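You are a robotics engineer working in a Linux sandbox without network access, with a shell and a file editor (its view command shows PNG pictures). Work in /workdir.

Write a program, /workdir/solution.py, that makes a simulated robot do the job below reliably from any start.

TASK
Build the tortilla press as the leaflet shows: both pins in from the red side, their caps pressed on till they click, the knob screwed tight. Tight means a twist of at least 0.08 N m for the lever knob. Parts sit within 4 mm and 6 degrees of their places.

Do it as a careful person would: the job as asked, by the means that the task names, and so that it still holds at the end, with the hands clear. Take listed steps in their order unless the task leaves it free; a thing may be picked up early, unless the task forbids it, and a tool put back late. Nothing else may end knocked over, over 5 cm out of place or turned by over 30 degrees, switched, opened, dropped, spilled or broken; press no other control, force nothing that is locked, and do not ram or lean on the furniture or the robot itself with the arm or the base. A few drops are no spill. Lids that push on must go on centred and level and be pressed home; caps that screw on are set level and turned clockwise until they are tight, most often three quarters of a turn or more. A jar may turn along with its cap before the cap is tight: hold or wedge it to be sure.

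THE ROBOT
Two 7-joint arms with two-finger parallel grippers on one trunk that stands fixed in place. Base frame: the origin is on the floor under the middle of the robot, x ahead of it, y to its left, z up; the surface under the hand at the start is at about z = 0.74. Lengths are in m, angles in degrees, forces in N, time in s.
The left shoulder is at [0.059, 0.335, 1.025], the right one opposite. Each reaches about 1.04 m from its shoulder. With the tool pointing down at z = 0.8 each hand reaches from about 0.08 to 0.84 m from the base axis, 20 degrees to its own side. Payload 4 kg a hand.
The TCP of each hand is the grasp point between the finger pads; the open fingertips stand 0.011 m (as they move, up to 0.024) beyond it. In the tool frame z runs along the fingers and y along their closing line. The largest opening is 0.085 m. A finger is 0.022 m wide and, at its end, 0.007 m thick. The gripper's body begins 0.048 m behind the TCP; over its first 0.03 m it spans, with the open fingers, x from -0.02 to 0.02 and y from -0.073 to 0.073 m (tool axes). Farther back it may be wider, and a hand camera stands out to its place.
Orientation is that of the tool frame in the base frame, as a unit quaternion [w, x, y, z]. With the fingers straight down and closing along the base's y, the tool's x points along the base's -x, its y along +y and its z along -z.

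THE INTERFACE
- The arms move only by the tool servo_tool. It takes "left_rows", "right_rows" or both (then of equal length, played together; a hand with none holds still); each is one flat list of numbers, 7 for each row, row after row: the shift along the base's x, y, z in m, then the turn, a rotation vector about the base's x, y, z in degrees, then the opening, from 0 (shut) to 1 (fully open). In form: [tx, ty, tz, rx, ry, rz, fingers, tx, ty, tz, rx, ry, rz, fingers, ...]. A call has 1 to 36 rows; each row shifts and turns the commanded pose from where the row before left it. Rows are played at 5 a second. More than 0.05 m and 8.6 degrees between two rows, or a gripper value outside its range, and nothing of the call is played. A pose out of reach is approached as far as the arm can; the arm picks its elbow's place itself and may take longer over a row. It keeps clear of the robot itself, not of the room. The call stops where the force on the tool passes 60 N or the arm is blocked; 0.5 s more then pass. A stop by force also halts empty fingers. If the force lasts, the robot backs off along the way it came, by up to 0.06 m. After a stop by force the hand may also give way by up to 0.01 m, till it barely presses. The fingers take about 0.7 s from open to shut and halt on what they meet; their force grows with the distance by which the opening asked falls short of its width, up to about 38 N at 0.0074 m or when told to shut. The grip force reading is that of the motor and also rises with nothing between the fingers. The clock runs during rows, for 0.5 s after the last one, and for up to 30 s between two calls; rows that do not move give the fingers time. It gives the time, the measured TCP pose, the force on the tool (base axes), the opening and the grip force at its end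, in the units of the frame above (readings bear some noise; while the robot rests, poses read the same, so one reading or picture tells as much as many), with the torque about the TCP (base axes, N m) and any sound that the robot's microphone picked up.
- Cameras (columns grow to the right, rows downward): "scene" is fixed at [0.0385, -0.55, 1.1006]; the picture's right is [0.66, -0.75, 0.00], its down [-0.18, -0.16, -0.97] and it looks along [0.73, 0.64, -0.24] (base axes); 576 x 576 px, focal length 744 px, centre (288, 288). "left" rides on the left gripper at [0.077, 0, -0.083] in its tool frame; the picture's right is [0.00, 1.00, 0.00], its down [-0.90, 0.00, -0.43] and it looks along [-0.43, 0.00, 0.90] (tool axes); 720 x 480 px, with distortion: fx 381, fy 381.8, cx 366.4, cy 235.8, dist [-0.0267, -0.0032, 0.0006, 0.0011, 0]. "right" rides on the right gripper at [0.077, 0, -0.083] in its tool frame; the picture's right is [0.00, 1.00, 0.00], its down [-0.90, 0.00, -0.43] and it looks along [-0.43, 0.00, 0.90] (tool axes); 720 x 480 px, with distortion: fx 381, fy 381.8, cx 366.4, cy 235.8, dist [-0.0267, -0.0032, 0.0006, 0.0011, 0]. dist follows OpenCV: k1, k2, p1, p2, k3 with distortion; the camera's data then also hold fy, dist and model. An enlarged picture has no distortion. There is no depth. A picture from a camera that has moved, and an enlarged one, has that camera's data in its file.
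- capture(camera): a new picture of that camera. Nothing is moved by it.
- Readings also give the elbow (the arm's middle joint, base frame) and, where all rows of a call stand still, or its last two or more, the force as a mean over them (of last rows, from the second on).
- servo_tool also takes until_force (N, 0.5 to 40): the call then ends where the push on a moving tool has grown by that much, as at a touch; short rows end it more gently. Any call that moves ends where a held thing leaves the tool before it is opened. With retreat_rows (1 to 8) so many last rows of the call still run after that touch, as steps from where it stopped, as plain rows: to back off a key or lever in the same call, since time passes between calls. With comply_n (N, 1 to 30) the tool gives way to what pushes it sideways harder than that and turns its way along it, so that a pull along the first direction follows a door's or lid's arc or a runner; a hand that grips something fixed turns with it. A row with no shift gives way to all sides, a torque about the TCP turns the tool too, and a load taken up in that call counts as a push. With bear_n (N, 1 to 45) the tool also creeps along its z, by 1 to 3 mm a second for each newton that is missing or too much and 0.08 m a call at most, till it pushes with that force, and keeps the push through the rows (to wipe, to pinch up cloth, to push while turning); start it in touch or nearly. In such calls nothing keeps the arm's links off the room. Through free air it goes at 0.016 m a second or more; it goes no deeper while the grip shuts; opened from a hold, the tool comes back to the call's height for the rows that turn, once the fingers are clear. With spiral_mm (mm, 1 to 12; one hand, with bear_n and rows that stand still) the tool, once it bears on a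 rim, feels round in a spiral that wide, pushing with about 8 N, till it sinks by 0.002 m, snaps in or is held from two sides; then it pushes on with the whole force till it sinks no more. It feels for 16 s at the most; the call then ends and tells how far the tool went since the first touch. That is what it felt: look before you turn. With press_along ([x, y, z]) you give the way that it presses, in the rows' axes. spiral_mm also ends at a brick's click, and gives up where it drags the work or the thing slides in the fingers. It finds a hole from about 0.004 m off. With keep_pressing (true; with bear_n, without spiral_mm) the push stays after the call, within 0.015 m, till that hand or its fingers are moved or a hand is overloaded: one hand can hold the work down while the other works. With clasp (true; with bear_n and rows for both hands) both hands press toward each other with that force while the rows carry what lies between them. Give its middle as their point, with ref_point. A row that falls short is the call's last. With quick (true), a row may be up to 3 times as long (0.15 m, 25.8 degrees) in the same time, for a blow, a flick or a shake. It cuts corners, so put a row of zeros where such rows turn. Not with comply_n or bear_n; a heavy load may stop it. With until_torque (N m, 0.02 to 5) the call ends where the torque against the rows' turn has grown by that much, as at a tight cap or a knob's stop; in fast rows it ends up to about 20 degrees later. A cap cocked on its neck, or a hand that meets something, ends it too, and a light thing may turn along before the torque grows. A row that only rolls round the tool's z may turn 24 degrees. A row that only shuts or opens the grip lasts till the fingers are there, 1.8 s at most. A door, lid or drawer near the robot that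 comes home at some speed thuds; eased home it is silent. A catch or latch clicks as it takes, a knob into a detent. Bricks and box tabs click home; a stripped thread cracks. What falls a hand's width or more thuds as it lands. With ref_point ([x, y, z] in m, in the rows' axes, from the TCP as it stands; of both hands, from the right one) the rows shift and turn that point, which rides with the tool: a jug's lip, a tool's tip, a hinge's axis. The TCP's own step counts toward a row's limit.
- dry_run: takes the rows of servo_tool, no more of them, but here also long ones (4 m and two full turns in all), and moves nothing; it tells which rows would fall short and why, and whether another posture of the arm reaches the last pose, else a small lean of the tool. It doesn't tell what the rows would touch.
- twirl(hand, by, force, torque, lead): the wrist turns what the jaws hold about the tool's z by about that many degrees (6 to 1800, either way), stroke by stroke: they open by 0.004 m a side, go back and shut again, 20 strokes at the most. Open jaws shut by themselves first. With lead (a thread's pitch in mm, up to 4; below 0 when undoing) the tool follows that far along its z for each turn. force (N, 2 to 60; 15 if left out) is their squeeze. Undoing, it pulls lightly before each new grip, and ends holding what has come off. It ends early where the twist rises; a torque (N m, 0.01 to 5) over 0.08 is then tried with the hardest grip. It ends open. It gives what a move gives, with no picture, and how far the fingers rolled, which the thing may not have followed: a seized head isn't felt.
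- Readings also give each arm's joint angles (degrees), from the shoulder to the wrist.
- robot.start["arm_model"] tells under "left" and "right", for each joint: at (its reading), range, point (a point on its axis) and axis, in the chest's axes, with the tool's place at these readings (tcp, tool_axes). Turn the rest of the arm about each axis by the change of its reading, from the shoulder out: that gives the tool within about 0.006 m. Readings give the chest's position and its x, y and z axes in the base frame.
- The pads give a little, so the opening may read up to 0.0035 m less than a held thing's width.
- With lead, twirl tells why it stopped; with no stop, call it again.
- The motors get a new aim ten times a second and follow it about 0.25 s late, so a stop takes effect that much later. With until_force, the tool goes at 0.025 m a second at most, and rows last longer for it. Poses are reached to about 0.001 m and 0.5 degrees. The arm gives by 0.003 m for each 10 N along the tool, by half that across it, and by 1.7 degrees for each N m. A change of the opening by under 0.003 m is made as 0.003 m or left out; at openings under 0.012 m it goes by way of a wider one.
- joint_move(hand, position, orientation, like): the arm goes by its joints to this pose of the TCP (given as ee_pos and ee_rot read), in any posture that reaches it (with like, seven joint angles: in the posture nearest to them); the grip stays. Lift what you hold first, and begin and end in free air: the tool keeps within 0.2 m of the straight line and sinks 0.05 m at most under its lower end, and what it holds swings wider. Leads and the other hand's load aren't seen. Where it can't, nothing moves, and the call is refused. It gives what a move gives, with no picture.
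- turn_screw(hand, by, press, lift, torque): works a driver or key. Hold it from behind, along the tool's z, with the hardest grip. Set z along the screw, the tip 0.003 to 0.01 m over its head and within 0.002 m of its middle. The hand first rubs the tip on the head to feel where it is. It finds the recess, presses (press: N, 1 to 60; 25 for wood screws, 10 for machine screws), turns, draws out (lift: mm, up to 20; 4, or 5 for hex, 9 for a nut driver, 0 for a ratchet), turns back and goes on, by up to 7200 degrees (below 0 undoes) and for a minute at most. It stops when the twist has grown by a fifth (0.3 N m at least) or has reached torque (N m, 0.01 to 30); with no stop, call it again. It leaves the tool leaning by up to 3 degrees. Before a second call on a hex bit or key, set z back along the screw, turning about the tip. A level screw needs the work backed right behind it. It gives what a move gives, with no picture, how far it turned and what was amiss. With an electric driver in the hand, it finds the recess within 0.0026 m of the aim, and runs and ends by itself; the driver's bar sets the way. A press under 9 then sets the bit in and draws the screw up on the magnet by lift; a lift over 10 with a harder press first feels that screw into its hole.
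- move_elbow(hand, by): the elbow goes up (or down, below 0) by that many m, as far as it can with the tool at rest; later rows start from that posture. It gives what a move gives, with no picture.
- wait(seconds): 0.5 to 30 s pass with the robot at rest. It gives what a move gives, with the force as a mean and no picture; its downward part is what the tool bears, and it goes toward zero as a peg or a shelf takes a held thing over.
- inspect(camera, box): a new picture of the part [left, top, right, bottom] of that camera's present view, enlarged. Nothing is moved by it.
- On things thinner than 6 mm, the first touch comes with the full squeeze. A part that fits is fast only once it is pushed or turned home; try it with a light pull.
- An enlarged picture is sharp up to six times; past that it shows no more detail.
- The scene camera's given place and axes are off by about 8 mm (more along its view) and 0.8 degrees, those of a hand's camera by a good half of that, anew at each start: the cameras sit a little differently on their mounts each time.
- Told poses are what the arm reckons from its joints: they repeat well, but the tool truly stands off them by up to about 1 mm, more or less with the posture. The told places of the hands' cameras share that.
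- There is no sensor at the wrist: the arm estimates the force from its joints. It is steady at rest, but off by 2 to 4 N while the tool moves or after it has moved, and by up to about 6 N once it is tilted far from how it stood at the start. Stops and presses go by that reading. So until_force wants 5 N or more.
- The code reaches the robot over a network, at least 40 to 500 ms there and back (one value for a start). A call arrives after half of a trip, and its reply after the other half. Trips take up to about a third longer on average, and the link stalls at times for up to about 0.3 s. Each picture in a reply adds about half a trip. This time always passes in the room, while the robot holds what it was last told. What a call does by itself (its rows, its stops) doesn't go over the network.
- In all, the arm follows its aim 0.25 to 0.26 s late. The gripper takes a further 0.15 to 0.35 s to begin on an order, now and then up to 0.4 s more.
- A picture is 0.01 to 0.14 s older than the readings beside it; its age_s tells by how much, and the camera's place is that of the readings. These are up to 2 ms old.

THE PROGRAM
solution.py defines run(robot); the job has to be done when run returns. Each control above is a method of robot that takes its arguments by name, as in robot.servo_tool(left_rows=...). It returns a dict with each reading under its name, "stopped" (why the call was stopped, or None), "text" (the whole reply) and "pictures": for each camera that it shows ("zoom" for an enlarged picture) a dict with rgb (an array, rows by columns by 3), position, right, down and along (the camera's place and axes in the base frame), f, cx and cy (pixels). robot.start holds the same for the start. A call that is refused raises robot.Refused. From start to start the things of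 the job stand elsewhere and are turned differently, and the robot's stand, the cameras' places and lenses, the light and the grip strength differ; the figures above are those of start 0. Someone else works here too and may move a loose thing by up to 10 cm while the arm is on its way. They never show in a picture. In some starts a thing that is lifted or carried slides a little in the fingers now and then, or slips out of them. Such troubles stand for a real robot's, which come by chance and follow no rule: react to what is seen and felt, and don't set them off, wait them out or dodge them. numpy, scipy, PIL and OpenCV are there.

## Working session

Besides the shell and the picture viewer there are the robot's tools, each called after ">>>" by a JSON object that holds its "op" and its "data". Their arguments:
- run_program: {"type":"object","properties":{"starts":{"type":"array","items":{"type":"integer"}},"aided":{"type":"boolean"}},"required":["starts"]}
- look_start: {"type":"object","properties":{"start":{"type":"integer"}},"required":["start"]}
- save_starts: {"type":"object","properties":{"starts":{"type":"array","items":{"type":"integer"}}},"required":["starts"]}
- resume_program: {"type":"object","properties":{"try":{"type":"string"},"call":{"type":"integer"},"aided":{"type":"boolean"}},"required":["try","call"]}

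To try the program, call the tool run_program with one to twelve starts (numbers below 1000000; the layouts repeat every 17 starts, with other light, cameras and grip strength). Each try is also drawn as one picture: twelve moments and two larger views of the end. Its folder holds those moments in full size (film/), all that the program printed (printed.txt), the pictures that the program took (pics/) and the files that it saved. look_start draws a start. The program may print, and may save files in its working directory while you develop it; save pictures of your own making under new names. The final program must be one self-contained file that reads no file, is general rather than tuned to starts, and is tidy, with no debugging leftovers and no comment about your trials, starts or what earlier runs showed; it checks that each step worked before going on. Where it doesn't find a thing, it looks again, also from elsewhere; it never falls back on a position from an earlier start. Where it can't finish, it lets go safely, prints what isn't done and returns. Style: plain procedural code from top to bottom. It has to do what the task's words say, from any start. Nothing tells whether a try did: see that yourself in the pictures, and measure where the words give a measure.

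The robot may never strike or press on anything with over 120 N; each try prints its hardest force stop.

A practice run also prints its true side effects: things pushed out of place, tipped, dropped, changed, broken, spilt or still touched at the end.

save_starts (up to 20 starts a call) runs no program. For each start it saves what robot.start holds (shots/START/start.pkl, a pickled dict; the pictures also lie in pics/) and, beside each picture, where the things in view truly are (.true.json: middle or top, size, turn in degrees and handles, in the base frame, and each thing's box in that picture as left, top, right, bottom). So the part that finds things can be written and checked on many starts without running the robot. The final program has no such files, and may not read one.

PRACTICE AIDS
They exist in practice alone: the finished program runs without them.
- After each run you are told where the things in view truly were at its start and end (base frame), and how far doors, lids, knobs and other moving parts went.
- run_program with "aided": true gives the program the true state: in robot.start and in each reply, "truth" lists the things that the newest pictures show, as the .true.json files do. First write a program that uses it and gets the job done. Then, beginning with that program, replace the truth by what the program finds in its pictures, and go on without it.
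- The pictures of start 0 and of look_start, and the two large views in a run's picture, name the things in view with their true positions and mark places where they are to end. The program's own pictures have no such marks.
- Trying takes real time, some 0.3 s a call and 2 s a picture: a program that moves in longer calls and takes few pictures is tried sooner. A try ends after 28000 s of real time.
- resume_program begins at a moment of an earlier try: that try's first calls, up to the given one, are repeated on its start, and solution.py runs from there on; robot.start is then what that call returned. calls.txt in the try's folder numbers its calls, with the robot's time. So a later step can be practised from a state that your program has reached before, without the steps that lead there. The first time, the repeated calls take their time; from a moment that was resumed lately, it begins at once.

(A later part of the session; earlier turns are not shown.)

View /workdir/pics/m0.png

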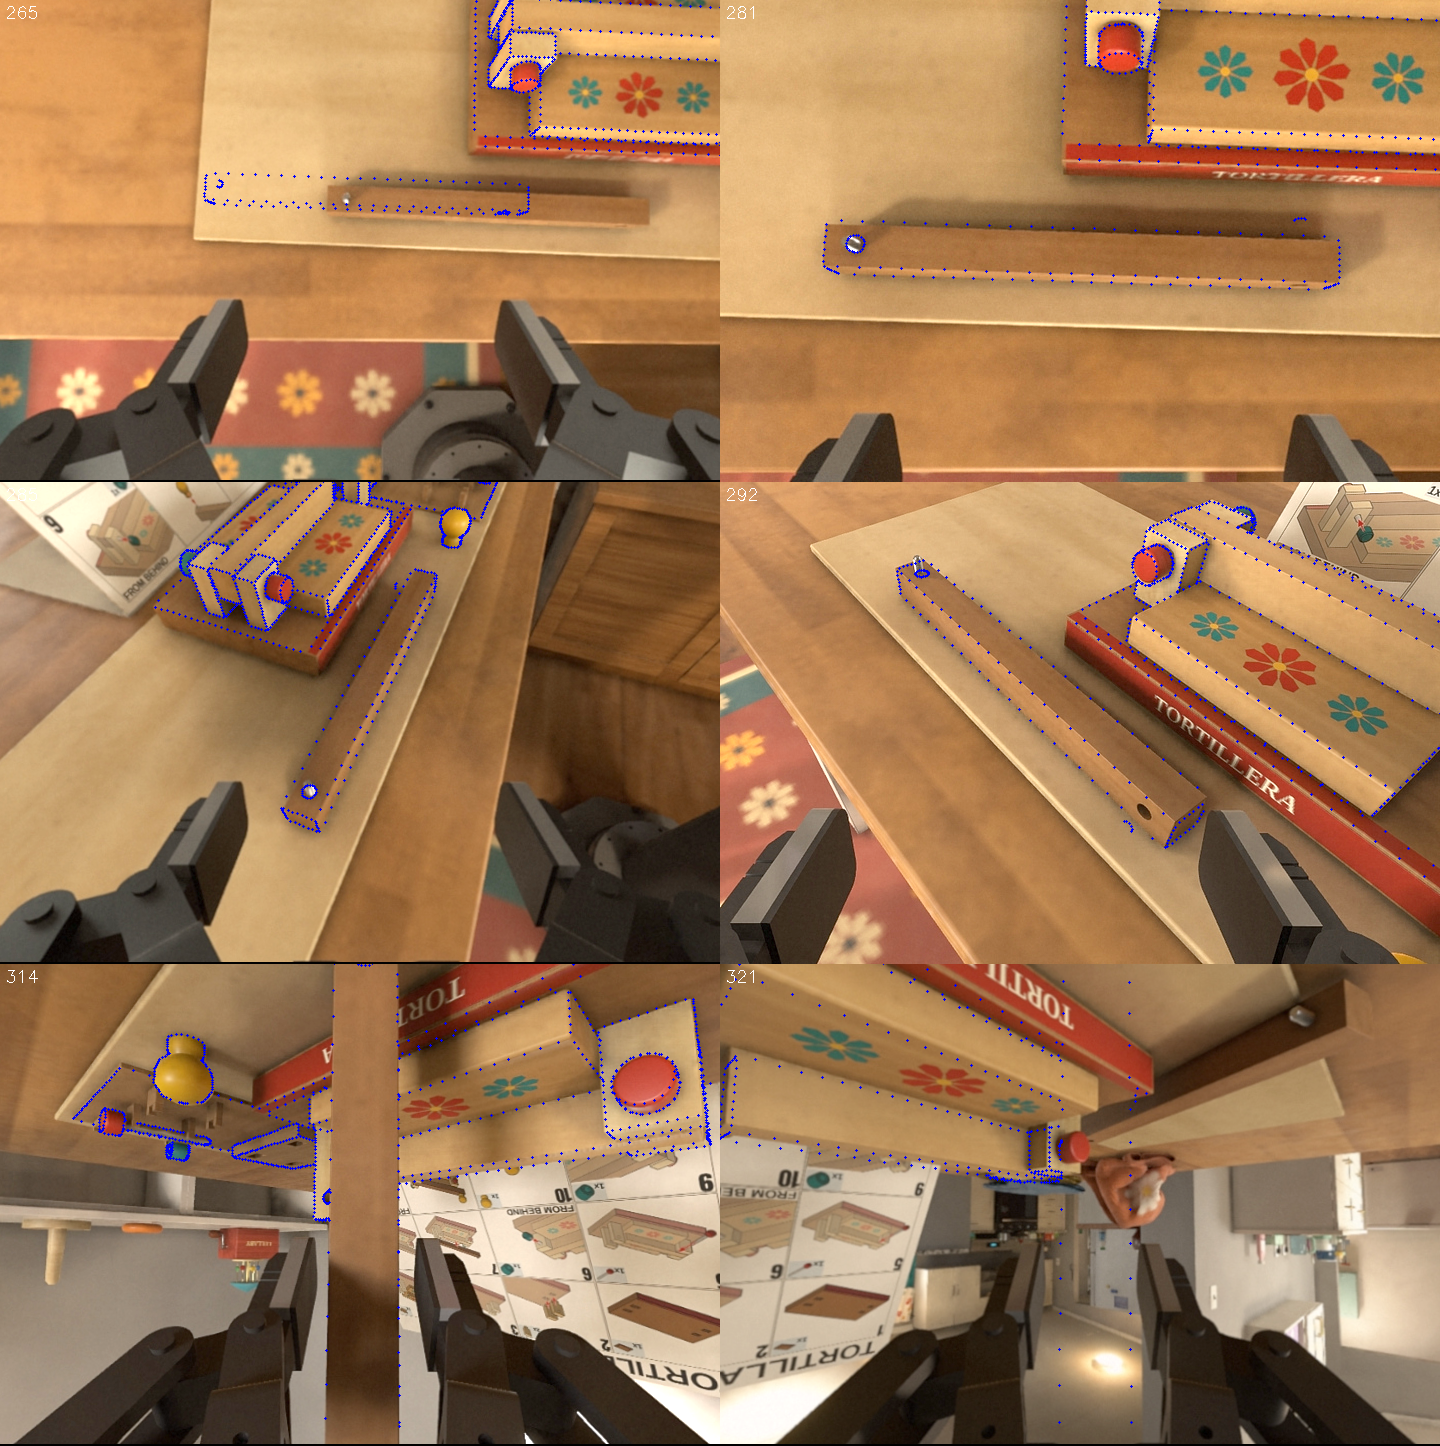

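```bash
cd /workdir && wc -l src/*.py && cat src/1_model.py
```

```text
  379 src/1_model.py
  368 src/2_vision.py
  229 src/3_motion.py
  249 src/4_finding.py
  159 src/5_planning.py
  375 src/6_steps.py
 1759 total
"""Build the tortilla press as its leaflet shows.

Lengths are in mm and angles in degrees; a pose is a 4 x 4 matrix.  The hand cameras find every
part by matching its edges and paint.  While one hand sets a part the other watches, so that the
part's seat in the fingers is measured against the press before it goes in.
"""
from contextlib import suppress
from functools import lru_cache, reduce
from itertools import product

import cv2
import numpy as np
from scipy.spatial import ConvexHull
from scipy.spatial.transform import Rotation


class Trouble(Exception):
    """A step did not go as planned."""


class Moved(Trouble):
    """A part is no longer where it was."""


# ---------------------------------------------------------------- poses

def shift(x=0.0, y=0.0, z=0.0):
    pose = np.eye(4)
    pose[:3, 3] = x, y, z
    return pose


def turn(x=0.0, y=0.0, z=0.0):
    pose = np.eye(4)
    pose[:3, :3] = Rotation.from_rotvec([x, y, z], degrees=True).as_matrix()
    return pose


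def turn_of(pose):
    return Rotation.from_matrix(pose[:3, :3]).as_rotvec(degrees=True)


def placed(pose, position):
    pose = pose.copy()
    pose[:3, 3] = position
    return pose


def apply(pose, points):
    return np.asarray(points, float) @ pose[:3, :3].T + pose[:3, 3]


def difference(start, goal):
    return np.r_[goal[:3, 3] - start[:3, 3], turn_of(goal @ inv(start))]


def stepped(pose, step):
    return placed(turn(*step[3:]) @ pose, pose[:3, 3] + step[:3])


def heading(pose):
    return np.degrees(np.arctan2(pose[1, 0], pose[0, 0]))


AHEAD, UP = np.array([1.0, 0.0, 0.0]), np.array([0.0, 0.0, 1.0])
inv = np.linalg.inv
norm = np.linalg.norm


# ---------------------------------------------------------------- shapes of the kit and the hand

def line(a, b):
    """Samples along an edge: rows of point and direction."""
    a, b = np.array(a, float), np.array(b, float)
    count = int(np.clip(norm(b - a) / 3, 4, 24))
    along = (np.arange(count)[:, None] + 0.7) / (count + 0.4)
    return np.c_[a + along * (b - a), np.tile((b - a) / norm(b - a), (count, 1))]


def oblong(x, y, z, half_x, half_y):
    corners = [(x + i * half_x, y + j * half_y, z) for i, j in ((-1, -1), (1, -1), (1, 1), (-1, 1))]
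    return np.vstack([line(corners[i - 1], corners[i]) for i in range(4)])


def ring(centre, radius, axis=2, count=20):
    angle = np.linspace(0, 2 * np.pi, count, endpoint=False)[:, None]
    u, v = np.eye(3)[(axis + 1) % 3], np.eye(3)[(axis + 2) % 3]
    return np.c_[centre + radius * (np.cos(angle) * u + np.sin(angle) * v), np.cos(angle) * v - np.sin(angle) * u]


def block(xs, ys, zs):
    """The corners of a box."""
    return np.array([(x, y, z) for x in xs for y in ys for z in zs], float)


def block_edges(corners):
    """The edges of a box, drawn in a little for their rounding."""
    corners = corners - 0.15 * np.sign(corners - corners.mean(0))
    return np.vstack([line(corners[i], corners[i | bit]) for i in range(8) for bit in (1, 2, 4) if not i & bit])


def lathe(profile):
    """The corners of a convex turned piece; the profile lists heights with their radii."""
    return np.vstack([ring((0, 0, z), radius, count=16)[:, :3] for z, radius in profile])


def shape(solids, edges, paint=(), profiles=()):
    """Convex solids for hiding and touching, edges and turned outlines for matching, spots of paint."""
    solids = list(solids) + [lathe(profile) for profile in profiles]
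    return {
        'corners': solids,
        'planes': [np.unique(ConvexHull(corners).equations.round(5), axis=0) for corners in solids],
        'edges': np.vstack(edges) if edges else np.zeros((0, 6)),
        'profiles': profiles,
        'spots': np.vstack([points[:, :3] for _, points in paint]) if paint else np.zeros((0, 3)),
        'colours': np.array([colour for colour, points in paint for _ in points], int),
    }


RED, TEAL, YELLOW, DARK = range(4)
BORE = 4.45


def bore(x, y, z):
    """The two mouths of a hole that runs along x through a part 2 x thick: edges and dark spots."""
    return ([ring((side, y, z), BORE, 0) for side in (-x, x)],
            [(DARK, ring((side, y, z), 1.5, 0, 4)) for side in (-x, x)])


def base_shape():
    """The origin is the middle of the top face; the red side faces -x."""
    body = block((-80, 80), (-125, 125), (-26, 0))
    mortises = [(x, y, half) for x in (-21, 21) for y, half in ((98, 9.25), (-98, 12.25))]
    edges = [line((x, -123, 0), (x, 123, 0)) for x in (-79, -71, 79.85)]
    edges += [line((-70, y, 0), (80, y, 0)) for y in (-124.85, 124.85)]
    edges += [oblong(x, y, 0, 6.15, half) for x, y, half in mortises]
    paint = [(RED, line((-75, -120, 0), (-75, 120, 0)))]
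    paint += [(DARK, ring((x, y, 0), 3, count=4)) for x, y, _ in mortises]
    return shape([body], edges, paint)


def post_shape(height, hole, tenon):
    """The origin is the middle of the shoulder, with the tenon below it."""
    body = block((-9, 9), (-16, 16), (0, height))
    peg = np.vstack([block((-6, 6), (-tenon, tenon), (-13.7, 0)),
                     block((-4.5, 4.5), (1.5 - tenon, tenon - 1.5), (-16,))])
    rims, spots = bore(9, 0, hole)
    flanks = [line((x, y, -13.7), (x, y, 0)) for x in (-5.9, 5.9) for y in (0.1 - tenon, tenon - 0.1)]
    tip = [oblong(0, 0, -13.7, 5.9, tenon - 0.1), oblong(0, 0, -15.9, 4.5, tenon - 1.5)]
    return shape([body, peg], [block_edges(body)] + flanks + tip + rims, spots)


def plate_shape():
    """The origin is the middle of the slab's underside; the rib's hole is towards +y."""
    slab = block((-70, 70), (-75, 75), (0, 20))
    rib = block((-11, 11), (-65.5, 107.7), (20, 48))
    rims, spots = bore(11, 92.8, 34)
    flowers = [(RED if y == 0 else TEAL, ring((x, y, 20), 12 if y == 0 else 8, count=8))
               for x in (-41.3, 41.3) for y in (-41.7, 0, 41.7)]
    return shape([slab, rib], [block_edges(slab), block_edges(rib)] + rims, spots + flowers)


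def lever_shape():
    """The origin is the middle of the underside; the hole is towards -y and the stud towards +y."""
    bar = block((-11, 11), (-130.4, 130.4), (0, 24))
    rims, spots = bore(11, -114.8, 12)
    stud = lathe([(24, 3), (36, 3)]) + (0, STUD, 0)
    return shape([bar, stud], [block_edges(bar), ring((0, STUD, 35.3), 2.7, count=10)] + rims, spots)


def pin_shape():
    """The origin is under the head; z runs to the tip."""
    paint = [(RED, ring((0, 0, z), 10, count=12)) for z in (-10, -4)] + [(RED, ring((0, 0, -14), 5, count=6))]
    edges = [ring((0, 0, -13.6), 9.5), ring((0, 0, -0.3), 9.7), ring((0, 0, 75), 1.7, count=8)]
    return shape([], edges, paint, [[(-14, 8.6), (-12.6, 10), (-1, 10), (0, 9)], [(0, 3.7), (70, 3.7), (75, 1.8)]])


def cap_shape():
    """The origin is the middle of the mouth; z runs to the closed end."""
    paint = [(TEAL, ring((0, 0, z), radius, count=10)) for z, radius in ((0, 7.5), (4, 10), (13, 10), (18, 4))]
    edges = [ring((0, 0, 0), 9.3), ring((0, 0, 0), 4.6, count=12), ring((0, 0, 16), 9.95), ring((0, 0, 18), 8)]
    return shape([], edges, paint, [[(0, 9.3), (0.8, 10), (16, 10), (18, 8)]])


def knob_shape():
    """The origin is the middle of the foot."""
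    head = [(10, 8.9), (15.6, 14.2), (20.7, 15.8), (27.7, 15.8), (33, 12.2), (35.8, 5.3), (36, 0.5)]
    paint = [(YELLOW, ring((0, 0, z), radius, count=10)) for z, radius in ((4, 10.2), (24, 15.8), (31, 13.6), (35, 7))]
    return shape([], [ring((0, 0, 0), 10.2)], paint, [[(0, 10.2), (5.8, 10.2), (10, 8.9)], head])


def holder_shape():
    """The origin is the middle of the underside."""
    tray = block((-122, 122), (-80, 80), (0, 4))
    stand = block((27.5, 117.5), (-55, 75), (4, 18))
    cradles = [block((x, x + 5), (y - 8, y + 8), (4, 23)) for x in (-97, -49) for y in (59, 4)]
    cradles += [block((x - 2, x + 20), (-72, -50), (4, 13)) for x in (-104.8, -39.5)]
    return shape([tray, stand] + cradles, [oblong(0, 0, 4, 122, 80), block_edges(stand)])


def board_shape():
    """The board under the kit, with the leaflet behind it; the origin lies under the base's middle."""
    board = block((-162, 100), (-360, 360), (-40, 0))
    table = block((-400, 400), (-700, 700), (-60, -8))
    leaflet = np.vstack([block((125, 260), (-260, 260), (-8,)), block((250, 260), (-260, 260), (260,))])
    return shape([board, table, leaflet], [])


def fingertip(width):
    """How far the fingertips stand beyond the TCP at this opening."""
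    return min(24.0, np.sqrt(57.15 ** 2 - (width / 2 - 5.1) ** 2) - 32)


@lru_cache(maxsize=None)
def hand_shape(width):
    """The hand in its tool frame; the camera is the last solid."""
    tip, inner = fingertip(width), width / 2
    solids = []
    for side in (-1, 1):
        mirror = np.array([1, side, 1])
        solids.append(block((-11, 11), (inner, inner + 7.5), (tip - 38, tip)) * mirror)
        solids.append(np.vstack([block((-11, 11), (inner + 5, inner + 12), (tip - 18,)),
                                 block((-14, 14), (inner + 3, inner + 21), (tip - 40,)),
                                 block((-14, 14), (inner + 4, inner + 32), (tip - 62,))]) * mirror)
        solids.append(np.vstack([block((-19, 19), (inner + 2, inner + 30), (tip - 50,)),
                                 block((-19, 19), (5, max(66, inner + 31)), (-88,))]) * mirror)
    solids.append(np.vstack([block((-22, 22), (-30, 30), (-55,)), lathe([(-85, 42), (-140, 44)])]))
    solids.append(lathe([(-140, 48), (-330, 48)]))
    solids.append(block((-72, -30), (-18, 18), (-130, -80)))
    solids.append(block((40, 100), (-20, 20), (-125, -76)))
    return shape(solids, [])


BOARD = 748     # the height of the board's top
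STUD = 114.5    # from the lever's middle to its stud
SHAPES = {
    'board': board_shape(), 'base': base_shape(), 'holder': holder_shape(),
    'short post': post_shape(47, 34, 9), 'tall post': post_shape(76, 60, 12),
    'plate': plate_shape(), 'lever': lever_shape(), 'pin': pin_shape(), 'cap': cap_shape(), 'knob': knob_shape(),
}
ALONG_X = turn(y=90)

# The seats of the holder, and the places of the parts on the base (the knob's is on the lever).
SEATS = {
    'short post 1': shift(100, 50, 22), 'short post 2': shift(45, 50, 22),
    'tall post 1': shift(100, -30, 22), 'tall post 2': shift(45, -30, 22),
    'pin 1': shift(-100, 59, 22) @ ALONG_X, 'pin 2': shift(-100, 4, 22) @ ALONG_X,
    'cap 1': shift(-104.8, -61, 20) @ ALONG_X, 'cap 2': shift(-39.5, -61, 20) @ ALONG_X,
}
PLACES = {
    'short post 1': shift(21, 98, 0), 'short post 2': shift(-21, 98, 0),
    'tall post 1': shift(21, -98, 0), 'tall post 2': shift(-21, -98, 0),
    'plate': shift(0, 5.2, 0), 'lever': shift(0, 16.8, 48), 'knob': shift(0, STUD, 24),
    'pin 1': shift(-30, 98, 34) @ ALONG_X, 'pin 2': shift(-30, -98, 60) @ ALONG_X,
    'cap 1': shift(31, 98, 34) @ ALONG_X, 'cap 2': shift(31, -98, 60) @ ALONG_X,
}

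# How much a part may shift and turn in its seat or place, in its own axes.
PLAY = {
    'short post': [0.25, 0.25, 0.15, 0.6, 0.6, 0.8], 'tall post': [0.25, 0.25, 0.15, 0.6, 0.6, 0.8],
    'plate': [1, 1.5, 0.15, 0.1, 0.1, 1], 'lever': [1, 1.5, 0.3, 0.2, 0.3, 1], 'knob': [0.3, 0.3, 1, 0.5, 0.5, 1],
    'pin': [0.5, 0.5, 1.5, 0.5, 0.5, 1], 'cap': [0.5, 0.5, 1.5, 0.5, 0.5, 1],
}

# The ways in which a part comes to rest on a flat top.
POST_RESTS = [turn(y=90), turn(x=90), turn()]
RESTS = {
    'short post': POST_RESTS, 'tall post': POST_RESTS, 'plate': [turn()],
    'lever': [turn(), turn(y=90), turn(y=-90), turn(x=90)],
    'pin': [turn(y=95)], 'cap': [turn(y=90), turn(), turn(x=180)], 'knob': [turn(), turn(y=78)],
}


def kind(name):
    return name.rstrip(' 12')


def carrier_of(name):
    return 'lever' if name == 'knob' else 'base'


def hull_of(name):
    return np.vstack(SHAPES[kind(name)]['corners'])


def centre_of(name):
    """The middle of a part, in its own axes."""
    return (hull_of(name).min(axis=0) + hull_of(name).max(axis=0)) / 2


def centred(name, pose, point):
    """A part turned as in this pose, with its middle at a point."""
    return shift(*point - apply(pose, centre_of(name))) @ pose


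def spins(name):
    """The turns about its own z that leave a part looking the same."""
    step = 12 if SHAPES[kind(name)]['profiles'] else 180 if 'post' in name else 360
    return [turn(z=angle) for angle in range(0, 360, step)]


# ---------------------------------------------------------------- what is known of the scene

HANDS = ('left', 'right')
parts = {}       # name -> (what it rides on: None, a hand or another part; its pose on that)
readings = {}    # the robot's newest readings
openings = {}    # hand -> the opening last asked of it
aims = {}        # hand -> the pose last asked of it
cameras = {}     # hand -> its camera's lens and told place on the tool
mounts = {}      # hand -> how its camera truly sits, against that told place
arms = {}        # hand -> the pivot, the axis and the reading of its first six joints at the start
zeros = {}       # hand -> by how much those joints truly stand off their readings
fastened = []    # the parts that have been felt or heard to go home
mounted = []     # and those that have then been seen in their places
barred = []      # hands with tool poses that have not served for the part in question


def told(hand):
    """The tool's pose as the arm reckons it."""
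    w, x, y, z = readings[hand + '_ee_rot']
    pose = shift(*np.array(readings[hand + '_ee_pos']) * 1000)
    pose[:3, :3] = Rotation.from_quat([x, y, z, w]).as_matrix()
    return pose


@lru_cache(maxsize=64)
def joints(hand, angles):
    """The pivots and the axes of an arm's first six joints at these readings."""
    pose, found = np.eye(4), []
    for (pivot, axis, start), angle in zip(arms[hand], angles):
        found.append((apply(pose, pivot), pose[:3, :3] @ axis))
        pose = pose @ shift(*pivot) @ turn(*axis * (angle - start)) @ shift(*-pivot)
    return np.array(found).transpose(1, 0, 2)


def posture(hand):
    return joints(hand, tuple(readings[hand + '_joint angles']))


def bend(posture, angles):
    """How a hand moves when the joints of its arm turn by these small angles."""
    pivots, axes = posture
    return shift(*np.radians(angles) @ np.cross(pivots, axes)) @ turn(*angles @ axes)


def tool(hand):
    return bend(posture(hand), zeros[hand]) @ told(hand)


def width(hand):
    return readings[hand + '_grip_width'] * 1000


def where(name):
    if name is None:
        return np.eye(4)
    if name in HANDS:
        return tool(name)
    parent, pose = parts[name]
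    return where(parent) @ pose


def put(name, pose, parent=None):
    parts[name] = (parent, inv(where(parent)) @ pose)


def move_to(name, pose):
    put(name, pose, parts[name][0])


def place_of(name):
    return where(carrier_of(name)) @ PLACES[name]


def family(name):
    """A part with all that rides on it."""
    return [name] + [member for child in parts if parts[child][0] == name for member in family(child)]
```

```bash
cd /workdir && cat src/2_vision.py
```

```text
# ---------------------------------------------------------------- seeing

def prepare(picture, hand):
    """A picture made ready for matching: undistorted, as gradients and paint, with its camera."""
    rgb = np.asarray(picture['rgb'])
    lens = np.array([[picture['f'], 0, picture['cx'] - 0.5],
                     [0, picture.get('fy', picture['f']), picture['cy'] - 0.5], [0, 0, 1]])
    enlarged = picture.get('dist') is None
    if not enlarged:
        maps = cv2.initUndistortRectifyMap(lens, np.array(picture['dist'], float), None, lens,
                                           rgb.shape[1::-1], cv2.CV_32FC1)
        rgb = cv2.remap(rgb, *maps, cv2.INTER_CUBIC, borderMode=cv2.BORDER_REPLICATE)
    smooth = cv2.GaussianBlur(rgb.astype(np.float32), (0, 0), 1.2 if enlarged else 0.8)
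    red, green, blue = cv2.split(np.log(smooth + 0.15 * np.median(smooth) + 3))
    light, warmth, yellowness = (red + green + blue) / 3, red - green, green - blue
    channels = cv2.merge([light, 1.5 * warmth, 0.8 * yellowness])
    surround = cv2.morphologyEx(light, cv2.MORPH_CLOSE, np.ones((61, 61) if enlarged else (35, 35), np.uint8))
    paint = np.dstack([(warmth - 0.5 * yellowness - 0.35) / 0.2, (-0.05 - warmth) / 0.2,
                       (yellowness - abs(warmth) - 0.33) / 0.2, (surround - light - 0.2) / 0.25])
    place = shift(*np.array(picture['position']) * 1000)
    place[:3, :3] = Rotation.from_matrix(np.array([picture[k] for k in ('right', 'down', 'along')]).T).as_matrix()
    dx, dy = (cv2.Sobel(channels, cv2.CV_32F, i, 1 - i, scale=1 / 8) for i in (1, 0))
    return {'hand': hand, 'posture': posture(hand), 'place': bend(posture(hand), zeros[hand]) @ place,
            'lens': lens, 'slopes': (dx, dy), 'paint': np.clip(paint, 0, 1),
            'size': rgb.shape[1::-1], 'grain': 0.008 + 1.2 * float(np.median(norm(dx[::4, ::4], axis=2))),
            'hands': {h: (tool(h), hand_shape(round(width(h)))) for h in HANDS}, 'jitter': np.eye(4), 'maps': {}}


def camera(shot):
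    return shot['place'] @ mounts[shot['hand']] @ shot['jitter']


def project(shot, points):
    """Pixels and depths of points."""
    local = apply(inv(camera(shot)), points)
    depth = np.maximum(local[..., 2], 1e-3)
    return local[..., :2] / depth[..., None] * shot['lens'].diagonal()[:2] + shot['lens'][:2, 2], depth


def inside(shot, pixels, margin=4):
    return np.all((pixels > margin) & (pixels < np.array(shot['size']) - 1 - margin), axis=-1)


def solids_of(pose, form, grow):
    """The planes of a shape's solids in the room, pushed outwards by grow."""
    back = inv(pose)
    return [planes @ back - (0, 0, 0, grow) for planes in form['planes']]


def screens(shot, poses):
    """All that may hide something in this picture: these parts and both hands."""
    solids = [solid for name, pose in poses.items() for solid in solids_of(pose, SHAPES[kind(name)], -0.35)]
    for hand, (pose, form) in shot['hands'].items():
        own = solids_of(pose, form, 0.8)
        solids += own[:-1] if hand == shot['hand'] else own
    return solids


def hidden(points, eye, solids):
    planes = np.vstack(solids)
    starts = np.cumsum([0] + [len(solid) for solid in solids[:-1]])
    at_point = points @ planes[:, :3].T + planes[:, 3]
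    change = planes[:, :3] @ eye + planes[:, 3] - at_point
    crossing = -at_point / np.where(change == 0, 1e-9, change)
    enter = np.maximum.reduceat(np.where(change < 0, crossing, 0), starts, axis=1)
    leave = np.minimum.reduceat(np.where(change >= 0, crossing, 1), starts, axis=1)
    return (np.minimum(leave, 1) > np.maximum(enter, 0)).any(axis=1)


def outline(profile, eye):
    """The outline of a turned piece, seen from a point of its own frame."""
    rows, fronts = [], []
    around = ring((0, 0, 0), 1, count=28)
    distance, bearing = np.hypot(eye[0], eye[1]), np.arctan2(eye[1], eye[0])
    for (z0, r0), (z1, r1) in zip(profile, profile[1:]):
        level = r0 + (r1 - r0) / (z1 - z0) * (eye[2] - z0)
        fronts.append(around[:, :2] @ eye[:2] > level)
        if abs(level) < distance and z1 - z0 > 4:
            for angle in bearing + np.arccos(level / distance) * np.array([-1, 1]):
                c, s = np.cos(angle), np.sin(angle)
                rows.append(line((r0 * c, r0 * s, z0), (r1 * c, r1 * s, z1)))
    for (z, radius), below, above in zip(profile[1:], fronts, fronts[1:]):
        rows.append(ring((0, 0, z), radius, count=28)[below != above])
    return np.vstack(rows + [np.zeros((0, 6))])


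def samples(shot, name, pose, solids):
    """What shows of a part: edge points, their directions, spots of paint and their colours."""
    form, eye = SHAPES[kind(name)], camera(shot)[:3, 3]
    edges = np.vstack([form['edges']] + [outline(profile, apply(inv(pose), eye)) for profile in form['profiles']])
    points, spots = apply(pose, edges[:, :3]), apply(pose, form['spots'])
    shows = ~hidden(np.vstack([points, spots]), eye, solids)
    on_edge, on_spot = shows[:len(points)], shows[len(points):]
    return points[on_edge], edges[on_edge, 3:] @ pose[:3, :3].T, spots[on_spot], form['colours'][on_spot]


def normals(shot, points, directions):
    along = project(shot, points + 0.1 * directions)[0] - project(shot, points)[0]
    along /= norm(along, axis=1, keepdims=True) + 1e-12
    return np.c_[-along[:, 1], along[:, 0]]


def edges_near(shot, pixels, across, reach):
    """The three strongest edges within reach of each pixel, across its line: offsets and strengths."""
    steps = np.linspace(-1, 1, 41) * reach[:, None]
    along = np.c_[across[:, 1], -across[:, 0]]
    slope = 0
    for aside in (-2, -1, 0, 1, 2):
        at = (pixels[:, None] + steps[..., None] * across[:, None] + aside * along[:, None]).astype(np.float32)
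        for i in (0, 1):
            slope = slope + cv2.remap(shot['slopes'][i], at, None, cv2.INTER_LINEAR) * across[:, i, None, None] / 5
    strength = norm(slope, axis=2) / shot['grain']
    before, middle, after = strength[:, :-2], strength[:, 1:-1], strength[:, 2:]
    peaks = np.where((middle > before) & (middle >= after) & (middle > 1), middle, 0)
    peaks[peaks < 0.3 * peaks.max(axis=1, keepdims=True)] = 0
    offsets = steps[:, 1:-1] + (after - before) / (2 * (2 * middle - before - after) + 1e-9) * reach[:, None] / 20
    best = np.argsort(-peaks, axis=1)[:, :3]
    return np.take_along_axis(offsets, best, 1), np.take_along_axis(peaks, best, 1)


def agreement(shots, names):
    """The share of these parts' edges that the pictures bear out.

    It counts for less where the first part's paint is missing, or the few edges that fix the place along a long part.
    """
    edge_hits, crosswise, paint_hits = [np.zeros(0)], [np.zeros(0)], [np.zeros(0)]
    for shot in shots:
        solids = screens(shot, {name: where(name) for name in parts})
        for name in names:
            points, directions, spots, colours = samples(shot, name, where(name), solids)
            pixels, depth = project(shot, points)
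            seen = inside(shot, pixels)
            if seen.any():
                near, across = 0.7 + 0.45 * shot['lens'][0, 0] / depth[seen], normals(shot, points, directions)[seen]
                offsets, strengths = edges_near(shot, pixels[seen], across, near + 1.5)
                edge_hits.append(((abs(offsets) < near[:, None]) & (strengths > 0)).any(axis=1))
                crosswise.append((across @ np.linalg.eigh(across.T @ across)[1][:, 0]) ** 2)
            pixels = project(shot, spots)[0]
            seen = inside(shot, pixels) & (colours != DARK) & (name == names[0])
            column, row = pixels[seen].round().astype(int).T
            paint_hits.append(shot['paint'][row, column, colours[seen]])
    edge_hits, crosswise, paint_hits = map(np.concatenate, (edge_hits, crosswise, paint_hits))
    if len(edge_hits) < 12:
        return 0.0
    share = (edge_hits.sum() + 4) / (len(edge_hits) + 8)
    ends = (edge_hits @ crosswise + 1) / (crosswise.sum() + 1)
    paint = (paint_hits.sum() + 1) / (len(paint_hits) + 1)
    return float(share * min(1, 0.4 + 1.3 * ends) * min(1, 3 * paint))


def effect(frame, points, pull):
    """How a small shift and turn of a frame moves riding points along pull."""
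    force = pull @ frame[:3, :3]
    return np.c_[force, np.radians(np.cross(apply(inv(frame), points), force))]


def twist(values):
    return shift(*values[:3]) @ turn(*values[3:])


def fit(shots, free, reaches=(2.5, 1.5, 1.0, 0.7), calibrate=False):
    """Move the free parts until their edges lie on those in the pictures.

    free maps a part to how far it may be off: three shifts and three turns in its own axes.  The
    first picture's camera stands where it is told; the others may be off by the arms' error.
    """
    spreads = {('part', name): spread for name, spread in free.items()}
    for i, shot in enumerate(shots):
        if calibrate:
            spreads['mount', shot['hand']] = [5, 5, 5, 0.6, 0.6, 0.6]
            spreads['zeros', shot['hand']] = [0.12] * 6
        if calibrate or i > 0:
            spreads['shot', i] = np.array([1.2, 1.2, 1.2, 0.2, 0.2, 0.2]) / (3 if calibrate else 1)
    keys = list(spreads)
    stiffness = 1 / np.concatenate([spreads[key] for key in keys]).astype(float) ** 2
    moved = np.concatenate([difference(np.eye(4), shots[which]['jitter']) if what == 'shot' else np.zeros(6)
                            for what, which in keys])
    names = sorted({member for name in free for member in family(name)})
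    for reach in reaches:
        rows, offsets, strengths, scales = [], [], [], []
        for i, shot in enumerate(shots):
            solids, eye = screens(shot, {name: where(name) for name in parts}), camera(shot)
            for name in names:
                points, directions = samples(shot, name, where(name), solids)[:2]
                seen = inside(shot, project(shot, points)[0])
                if not seen.any():
                    continue
                points, across = points[seen], normals(shot, points[seen], directions[seen])
                pixels, depth = project(shot, points)
                per_mm = shot['lens'][0, 0] / depth
                offset, strength = edges_near(shot, pixels, across, reach * per_mm + 1.5)
                slant = -(across * (pixels - shot['lens'][:2, 2])).sum(axis=1) / shot['lens'][0, 0]
                pull = np.c_[across, slant] @ eye[:3, :3].T
                row = np.zeros((len(points), len(moved)))
                for k, (what, which) in enumerate(keys):
                    if what == 'part' and name in family(which):
                        row[:, 6 * k:6 * k + 6] = effect(where(which), points, pull)
                    elif (what, which) in (('shot', i), ('mount', shot['hand'])):
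                        row[:, 6 * k:6 * k + 6] = -effect(eye, points, pull)
                    elif (what, which) == ('zeros', shot['hand']):
                        pivots, axes = shot['posture']
                        row[:, 6 * k:6 * k + 6] = -np.radians(np.cross(points, pull) @ axes.T
                                                              + pull @ np.cross(pivots, axes).T)
                rows.append(row)
                offsets.append(offset / per_mm[:, None])
                strengths.append(strength)
                scales.append(0.15 + 0.4 / per_mm)
        if not rows:
            return
        rows, offsets, strengths, scales = map(np.concatenate, (rows, offsets, strengths, scales))
        step = np.zeros(len(moved))
        for softness in np.linspace(0.7, 0.2, 8) * reach:
            miss = (offsets - (rows @ step)[:, None]) / np.maximum(softness, scales)[:, None]
            weights = np.minimum(strengths / 3, 1) / (1 + miss ** 2) ** 2
            choice = weights.argmax(axis=1)[:, None]
            weight = np.take_along_axis(weights, choice, 1)[:, 0] / (2 * scales) ** 2
            wanted = np.take_along_axis(offsets, choice, 1)[:, 0]
            step = np.linalg.solve(rows.T @ (rows * weight[:, None]) + np.diag(stiffness),
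                                   rows.T @ (weight * wanted) - stiffness * moved)
        moved += step
        for (what, which), values in zip(keys, step.reshape(-1, 6)):
            if what == 'part':
                move_to(which, where(which) @ twist(values))
            elif what == 'shot':
                shots[which]['jitter'] = shots[which]['jitter'] @ twist(values)
            elif what == 'mount':
                mounts[which] = mounts[which] @ twist(values)
            else:
                zeros[which] = zeros[which] + values
                for shot in shots:
                    shot['place'] = bend(shot['posture'], values * (shot['hand'] == which)) @ shot['place']


def edge_maps(shot, blur):
    """For eight directions, how strong an edge lies within blur pixels, against the clutter round it."""
    if blur not in shot['maps']:
        dx, dy = shot['slopes']
        whole = np.sqrt((dx ** 2 + dy ** 2).sum(axis=2))
        maps = []
        for angle in np.arange(8) * np.pi / 8:
            c, s = np.float32([np.cos(angle), np.sin(angle)])
            slope = norm(dx * c + dy * s, axis=2)
            beside = np.maximum(*(np.roll(slope, (round(k * s), round(k * c)), (0, 1)) for k in (-2, 2)))
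            edge = np.clip(slope / shot['grain'] - 0.8, 0, 1.5) / 1.5 * (slope > 0.92 * whole) * (slope > 1.1 * beside)
            edge = cv2.GaussianBlur(cv2.dilate(edge, np.ones((blur, blur), np.uint8)), (0, 0), blur / 3)
            maps.append(edge - 0.5 * cv2.blur(edge, (25, 25)))
        shot['maps'][blur] = np.dstack(maps)
    return shot['maps'][blur]


def open_view(shot):
    """Which pixels the hands leave free."""
    mask = np.zeros(shot['size'][::-1], np.uint8)
    mask[3:-3, 3:-3] = 1
    for pose, form in shot['hands'].values():
        for corners in form['corners']:
            pixels, depth = project(shot, apply(pose, corners))
            if depth.min() > 10:
                cv2.fillConvexPoly(mask, cv2.convexHull(pixels.astype(np.int32)), 0)
    return mask


def sweep(shot, table, mask, points, layers, slides):
    """For each slide of the points, the sum of a table's values under them and how many of them show."""
    matrix = shot['lens'] @ inv(camera(shot))[:3]
    at, by = np.float32(points @ matrix[:, :3].T + matrix[:, 3]), np.float32(slides @ matrix[:, :3].T)
    depth = np.maximum(by[:, 2:] + at[:, 2], 1)
    column, row = (np.clip((by[:, i, None] + at[:, i]) / depth + 0.5, 0, shot['size'][i] - 1).astype(np.int32)
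                   for i in (0, 1))
    seen = mask[row, column]
    return (table[row, column, layers] * seen).sum(axis=1), seen.sum(axis=1)


def relief(without):
    """The height of all that stands on the table, in cells of 2 mm with every rim drawn in a little."""
    heights = np.zeros((700, 700), np.float32)
    for name in parts:
        if name != without and parts[name][0] not in HANDS:
            for corners in SHAPES[kind(name)]['corners']:
                points = apply(where(name), corners)
                cells = cv2.convexHull(((points[:, :2] + (0, 700)) / 2).astype(np.int32))
                heights = np.maximum(heights, cv2.fillConvexPoly(np.zeros_like(heights), cells, points[:, 2].max()))
    return cv2.erode(np.maximum(heights, BOARD - 8), np.ones((5, 5), np.uint8))


def landed(name, pose, slides, heights):
    """The slides of a part, each raised or lowered until the part touches the relief."""
    hull = hull_of(name)
    points = apply(pose, np.vstack([hull, SHAPES[kind(name)]['edges'][::4, :3]]))
    column, row = np.clip((points[:, None, :2] + slides[:, :2] + (0, 700)) / 2, 0, 699).astype(int).T
    return np.c_[slides[:, :2], (heights[row, column] - points[:, 2]).max(axis=1)]


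def search(shots, name, poses, reach, step, axes=((1, 0, 0), (0, 1, 0)), keep=6, heights=None):
    """Slide a part from each of these poses along the axes or over a relief; the poses that match best."""
    ticks = np.arange(-np.ceil(reach / step), np.ceil(reach / step) + 1) * step
    slides = np.stack(np.meshgrid(*[ticks] * len(axes)), -1).reshape(-1, len(axes)) @ np.array(axes, float)
    relative = {member: inv(where(name)) @ where(member) for member in family(name)}
    near = reach < 20
    others = {other: where(other) for other in parts if other not in relative and near}
    masks = [open_view({**shot, 'hands': {}} if near else shot) for shot in shots]
    covers = [screens(shot if near else {**shot, 'hands': {}}, others) for shot in shots]
    found = []
    for pose in poses:
        if heights is not None:
            slides = landed(name, pose, slides, heights)
        members = {member: pose @ offset for member, offset in relative.items()}
        sums, counts = np.zeros((2, len(slides))), np.zeros((2, len(slides)))
        for shot, mask, cover in zip(shots, masks, covers):
            solids = cover + screens({**shot, 'hands': {}}, members)
            pieces = [samples(shot, member, members[member], solids) for member in members]
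            points, directions, spots, colours = (np.concatenate(piece) for piece in zip(*pieces))
            across = normals(shot, points, directions)
            bins = np.round(np.arctan2(across[:, 1], across[:, 0]) / np.pi * 8).astype(int) % 8
            blur = int(np.clip(step * shot['lens'][0, 0] / project(shot, pose[:3, 3])[1] / 2, 1, 5)) * 2 + 1
            clues = (edge_maps(shot, blur), points, bins), (shot['paint'], spots, colours)
            for k, (table, at, layers) in enumerate(clues):
                total, seen = sweep(shot, table, mask, at, layers, slides)
                sums[k] += total
                counts[k] += seen + 0.3 * (len(at) - seen)
        scores = sums[0] / (counts[0] + 10) + 0.5 * sums[1] / (counts[1] + 10)
        found += [(scores[i], shift(*slides[i]) @ pose) for i in np.argsort(-scores)[:12]]
    best = []
    for _, pose in sorted(found, key=lambda entry: -entry[0]):
        if len(best) == keep:
            break
        if all(apart(name, pose, other) > 2.5 * step for other in best):
            best.append(pose)
    return best


def tiled(poses, reach_x, reach_y):
    """Copies of the poses, 120 apart, that a search with a reach of 60 joins up."""
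    xs, ys = (np.arange(-round(reach / 120), round(reach / 120) + 1) * 120 for reach in (reach_x, reach_y))
    return [shift(x, y) @ pose for pose in poses for x in xs for y in ys]


def apart(name, pose, other):
    """How far a part's ends lie apart between two poses, leaving out turns that do not show."""
    corners = hull_of(name)
    if SHAPES[kind(name)]['profiles']:
        corners, turns = np.array([(0, 0, corners[:, 2].min()), (0, 0, corners[:, 2].max())]), [turn()]
    else:
        turns = spins(name)
    return min(norm(apply(pose @ spin, corners) - apply(other, corners), axis=1).max() for spin in turns)


def with_riders(name, spread):
    """A part's leeway together with the play of all that rides on it."""
    return {name: spread, **{rider: PLAY[kind(rider)] for rider in family(name)[1:]}}


def settle(shots, name, poses, spread, favour=0.03):
    """Fit a part from each of these poses and leave it at the best, favouring the first; its agreement."""
    before, results = dict(parts), []
    for pose in poses:
        parts.update(before)
        move_to(name, pose)
        for shot in shots:
            shot['jitter'] = np.eye(4)
        fit(shots, with_riders(name, spread))
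        results.append((agreement(shots, family(name)), dict(parts), [shot['jitter'] for shot in shots]))
    score, best, jitters = max(results, key=lambda result: result[0] + favour * (result is results[0]))
    parts.update(best)
    for shot, jitter in zip(shots, jitters):
        shot['jitter'] = jitter
    return score
```

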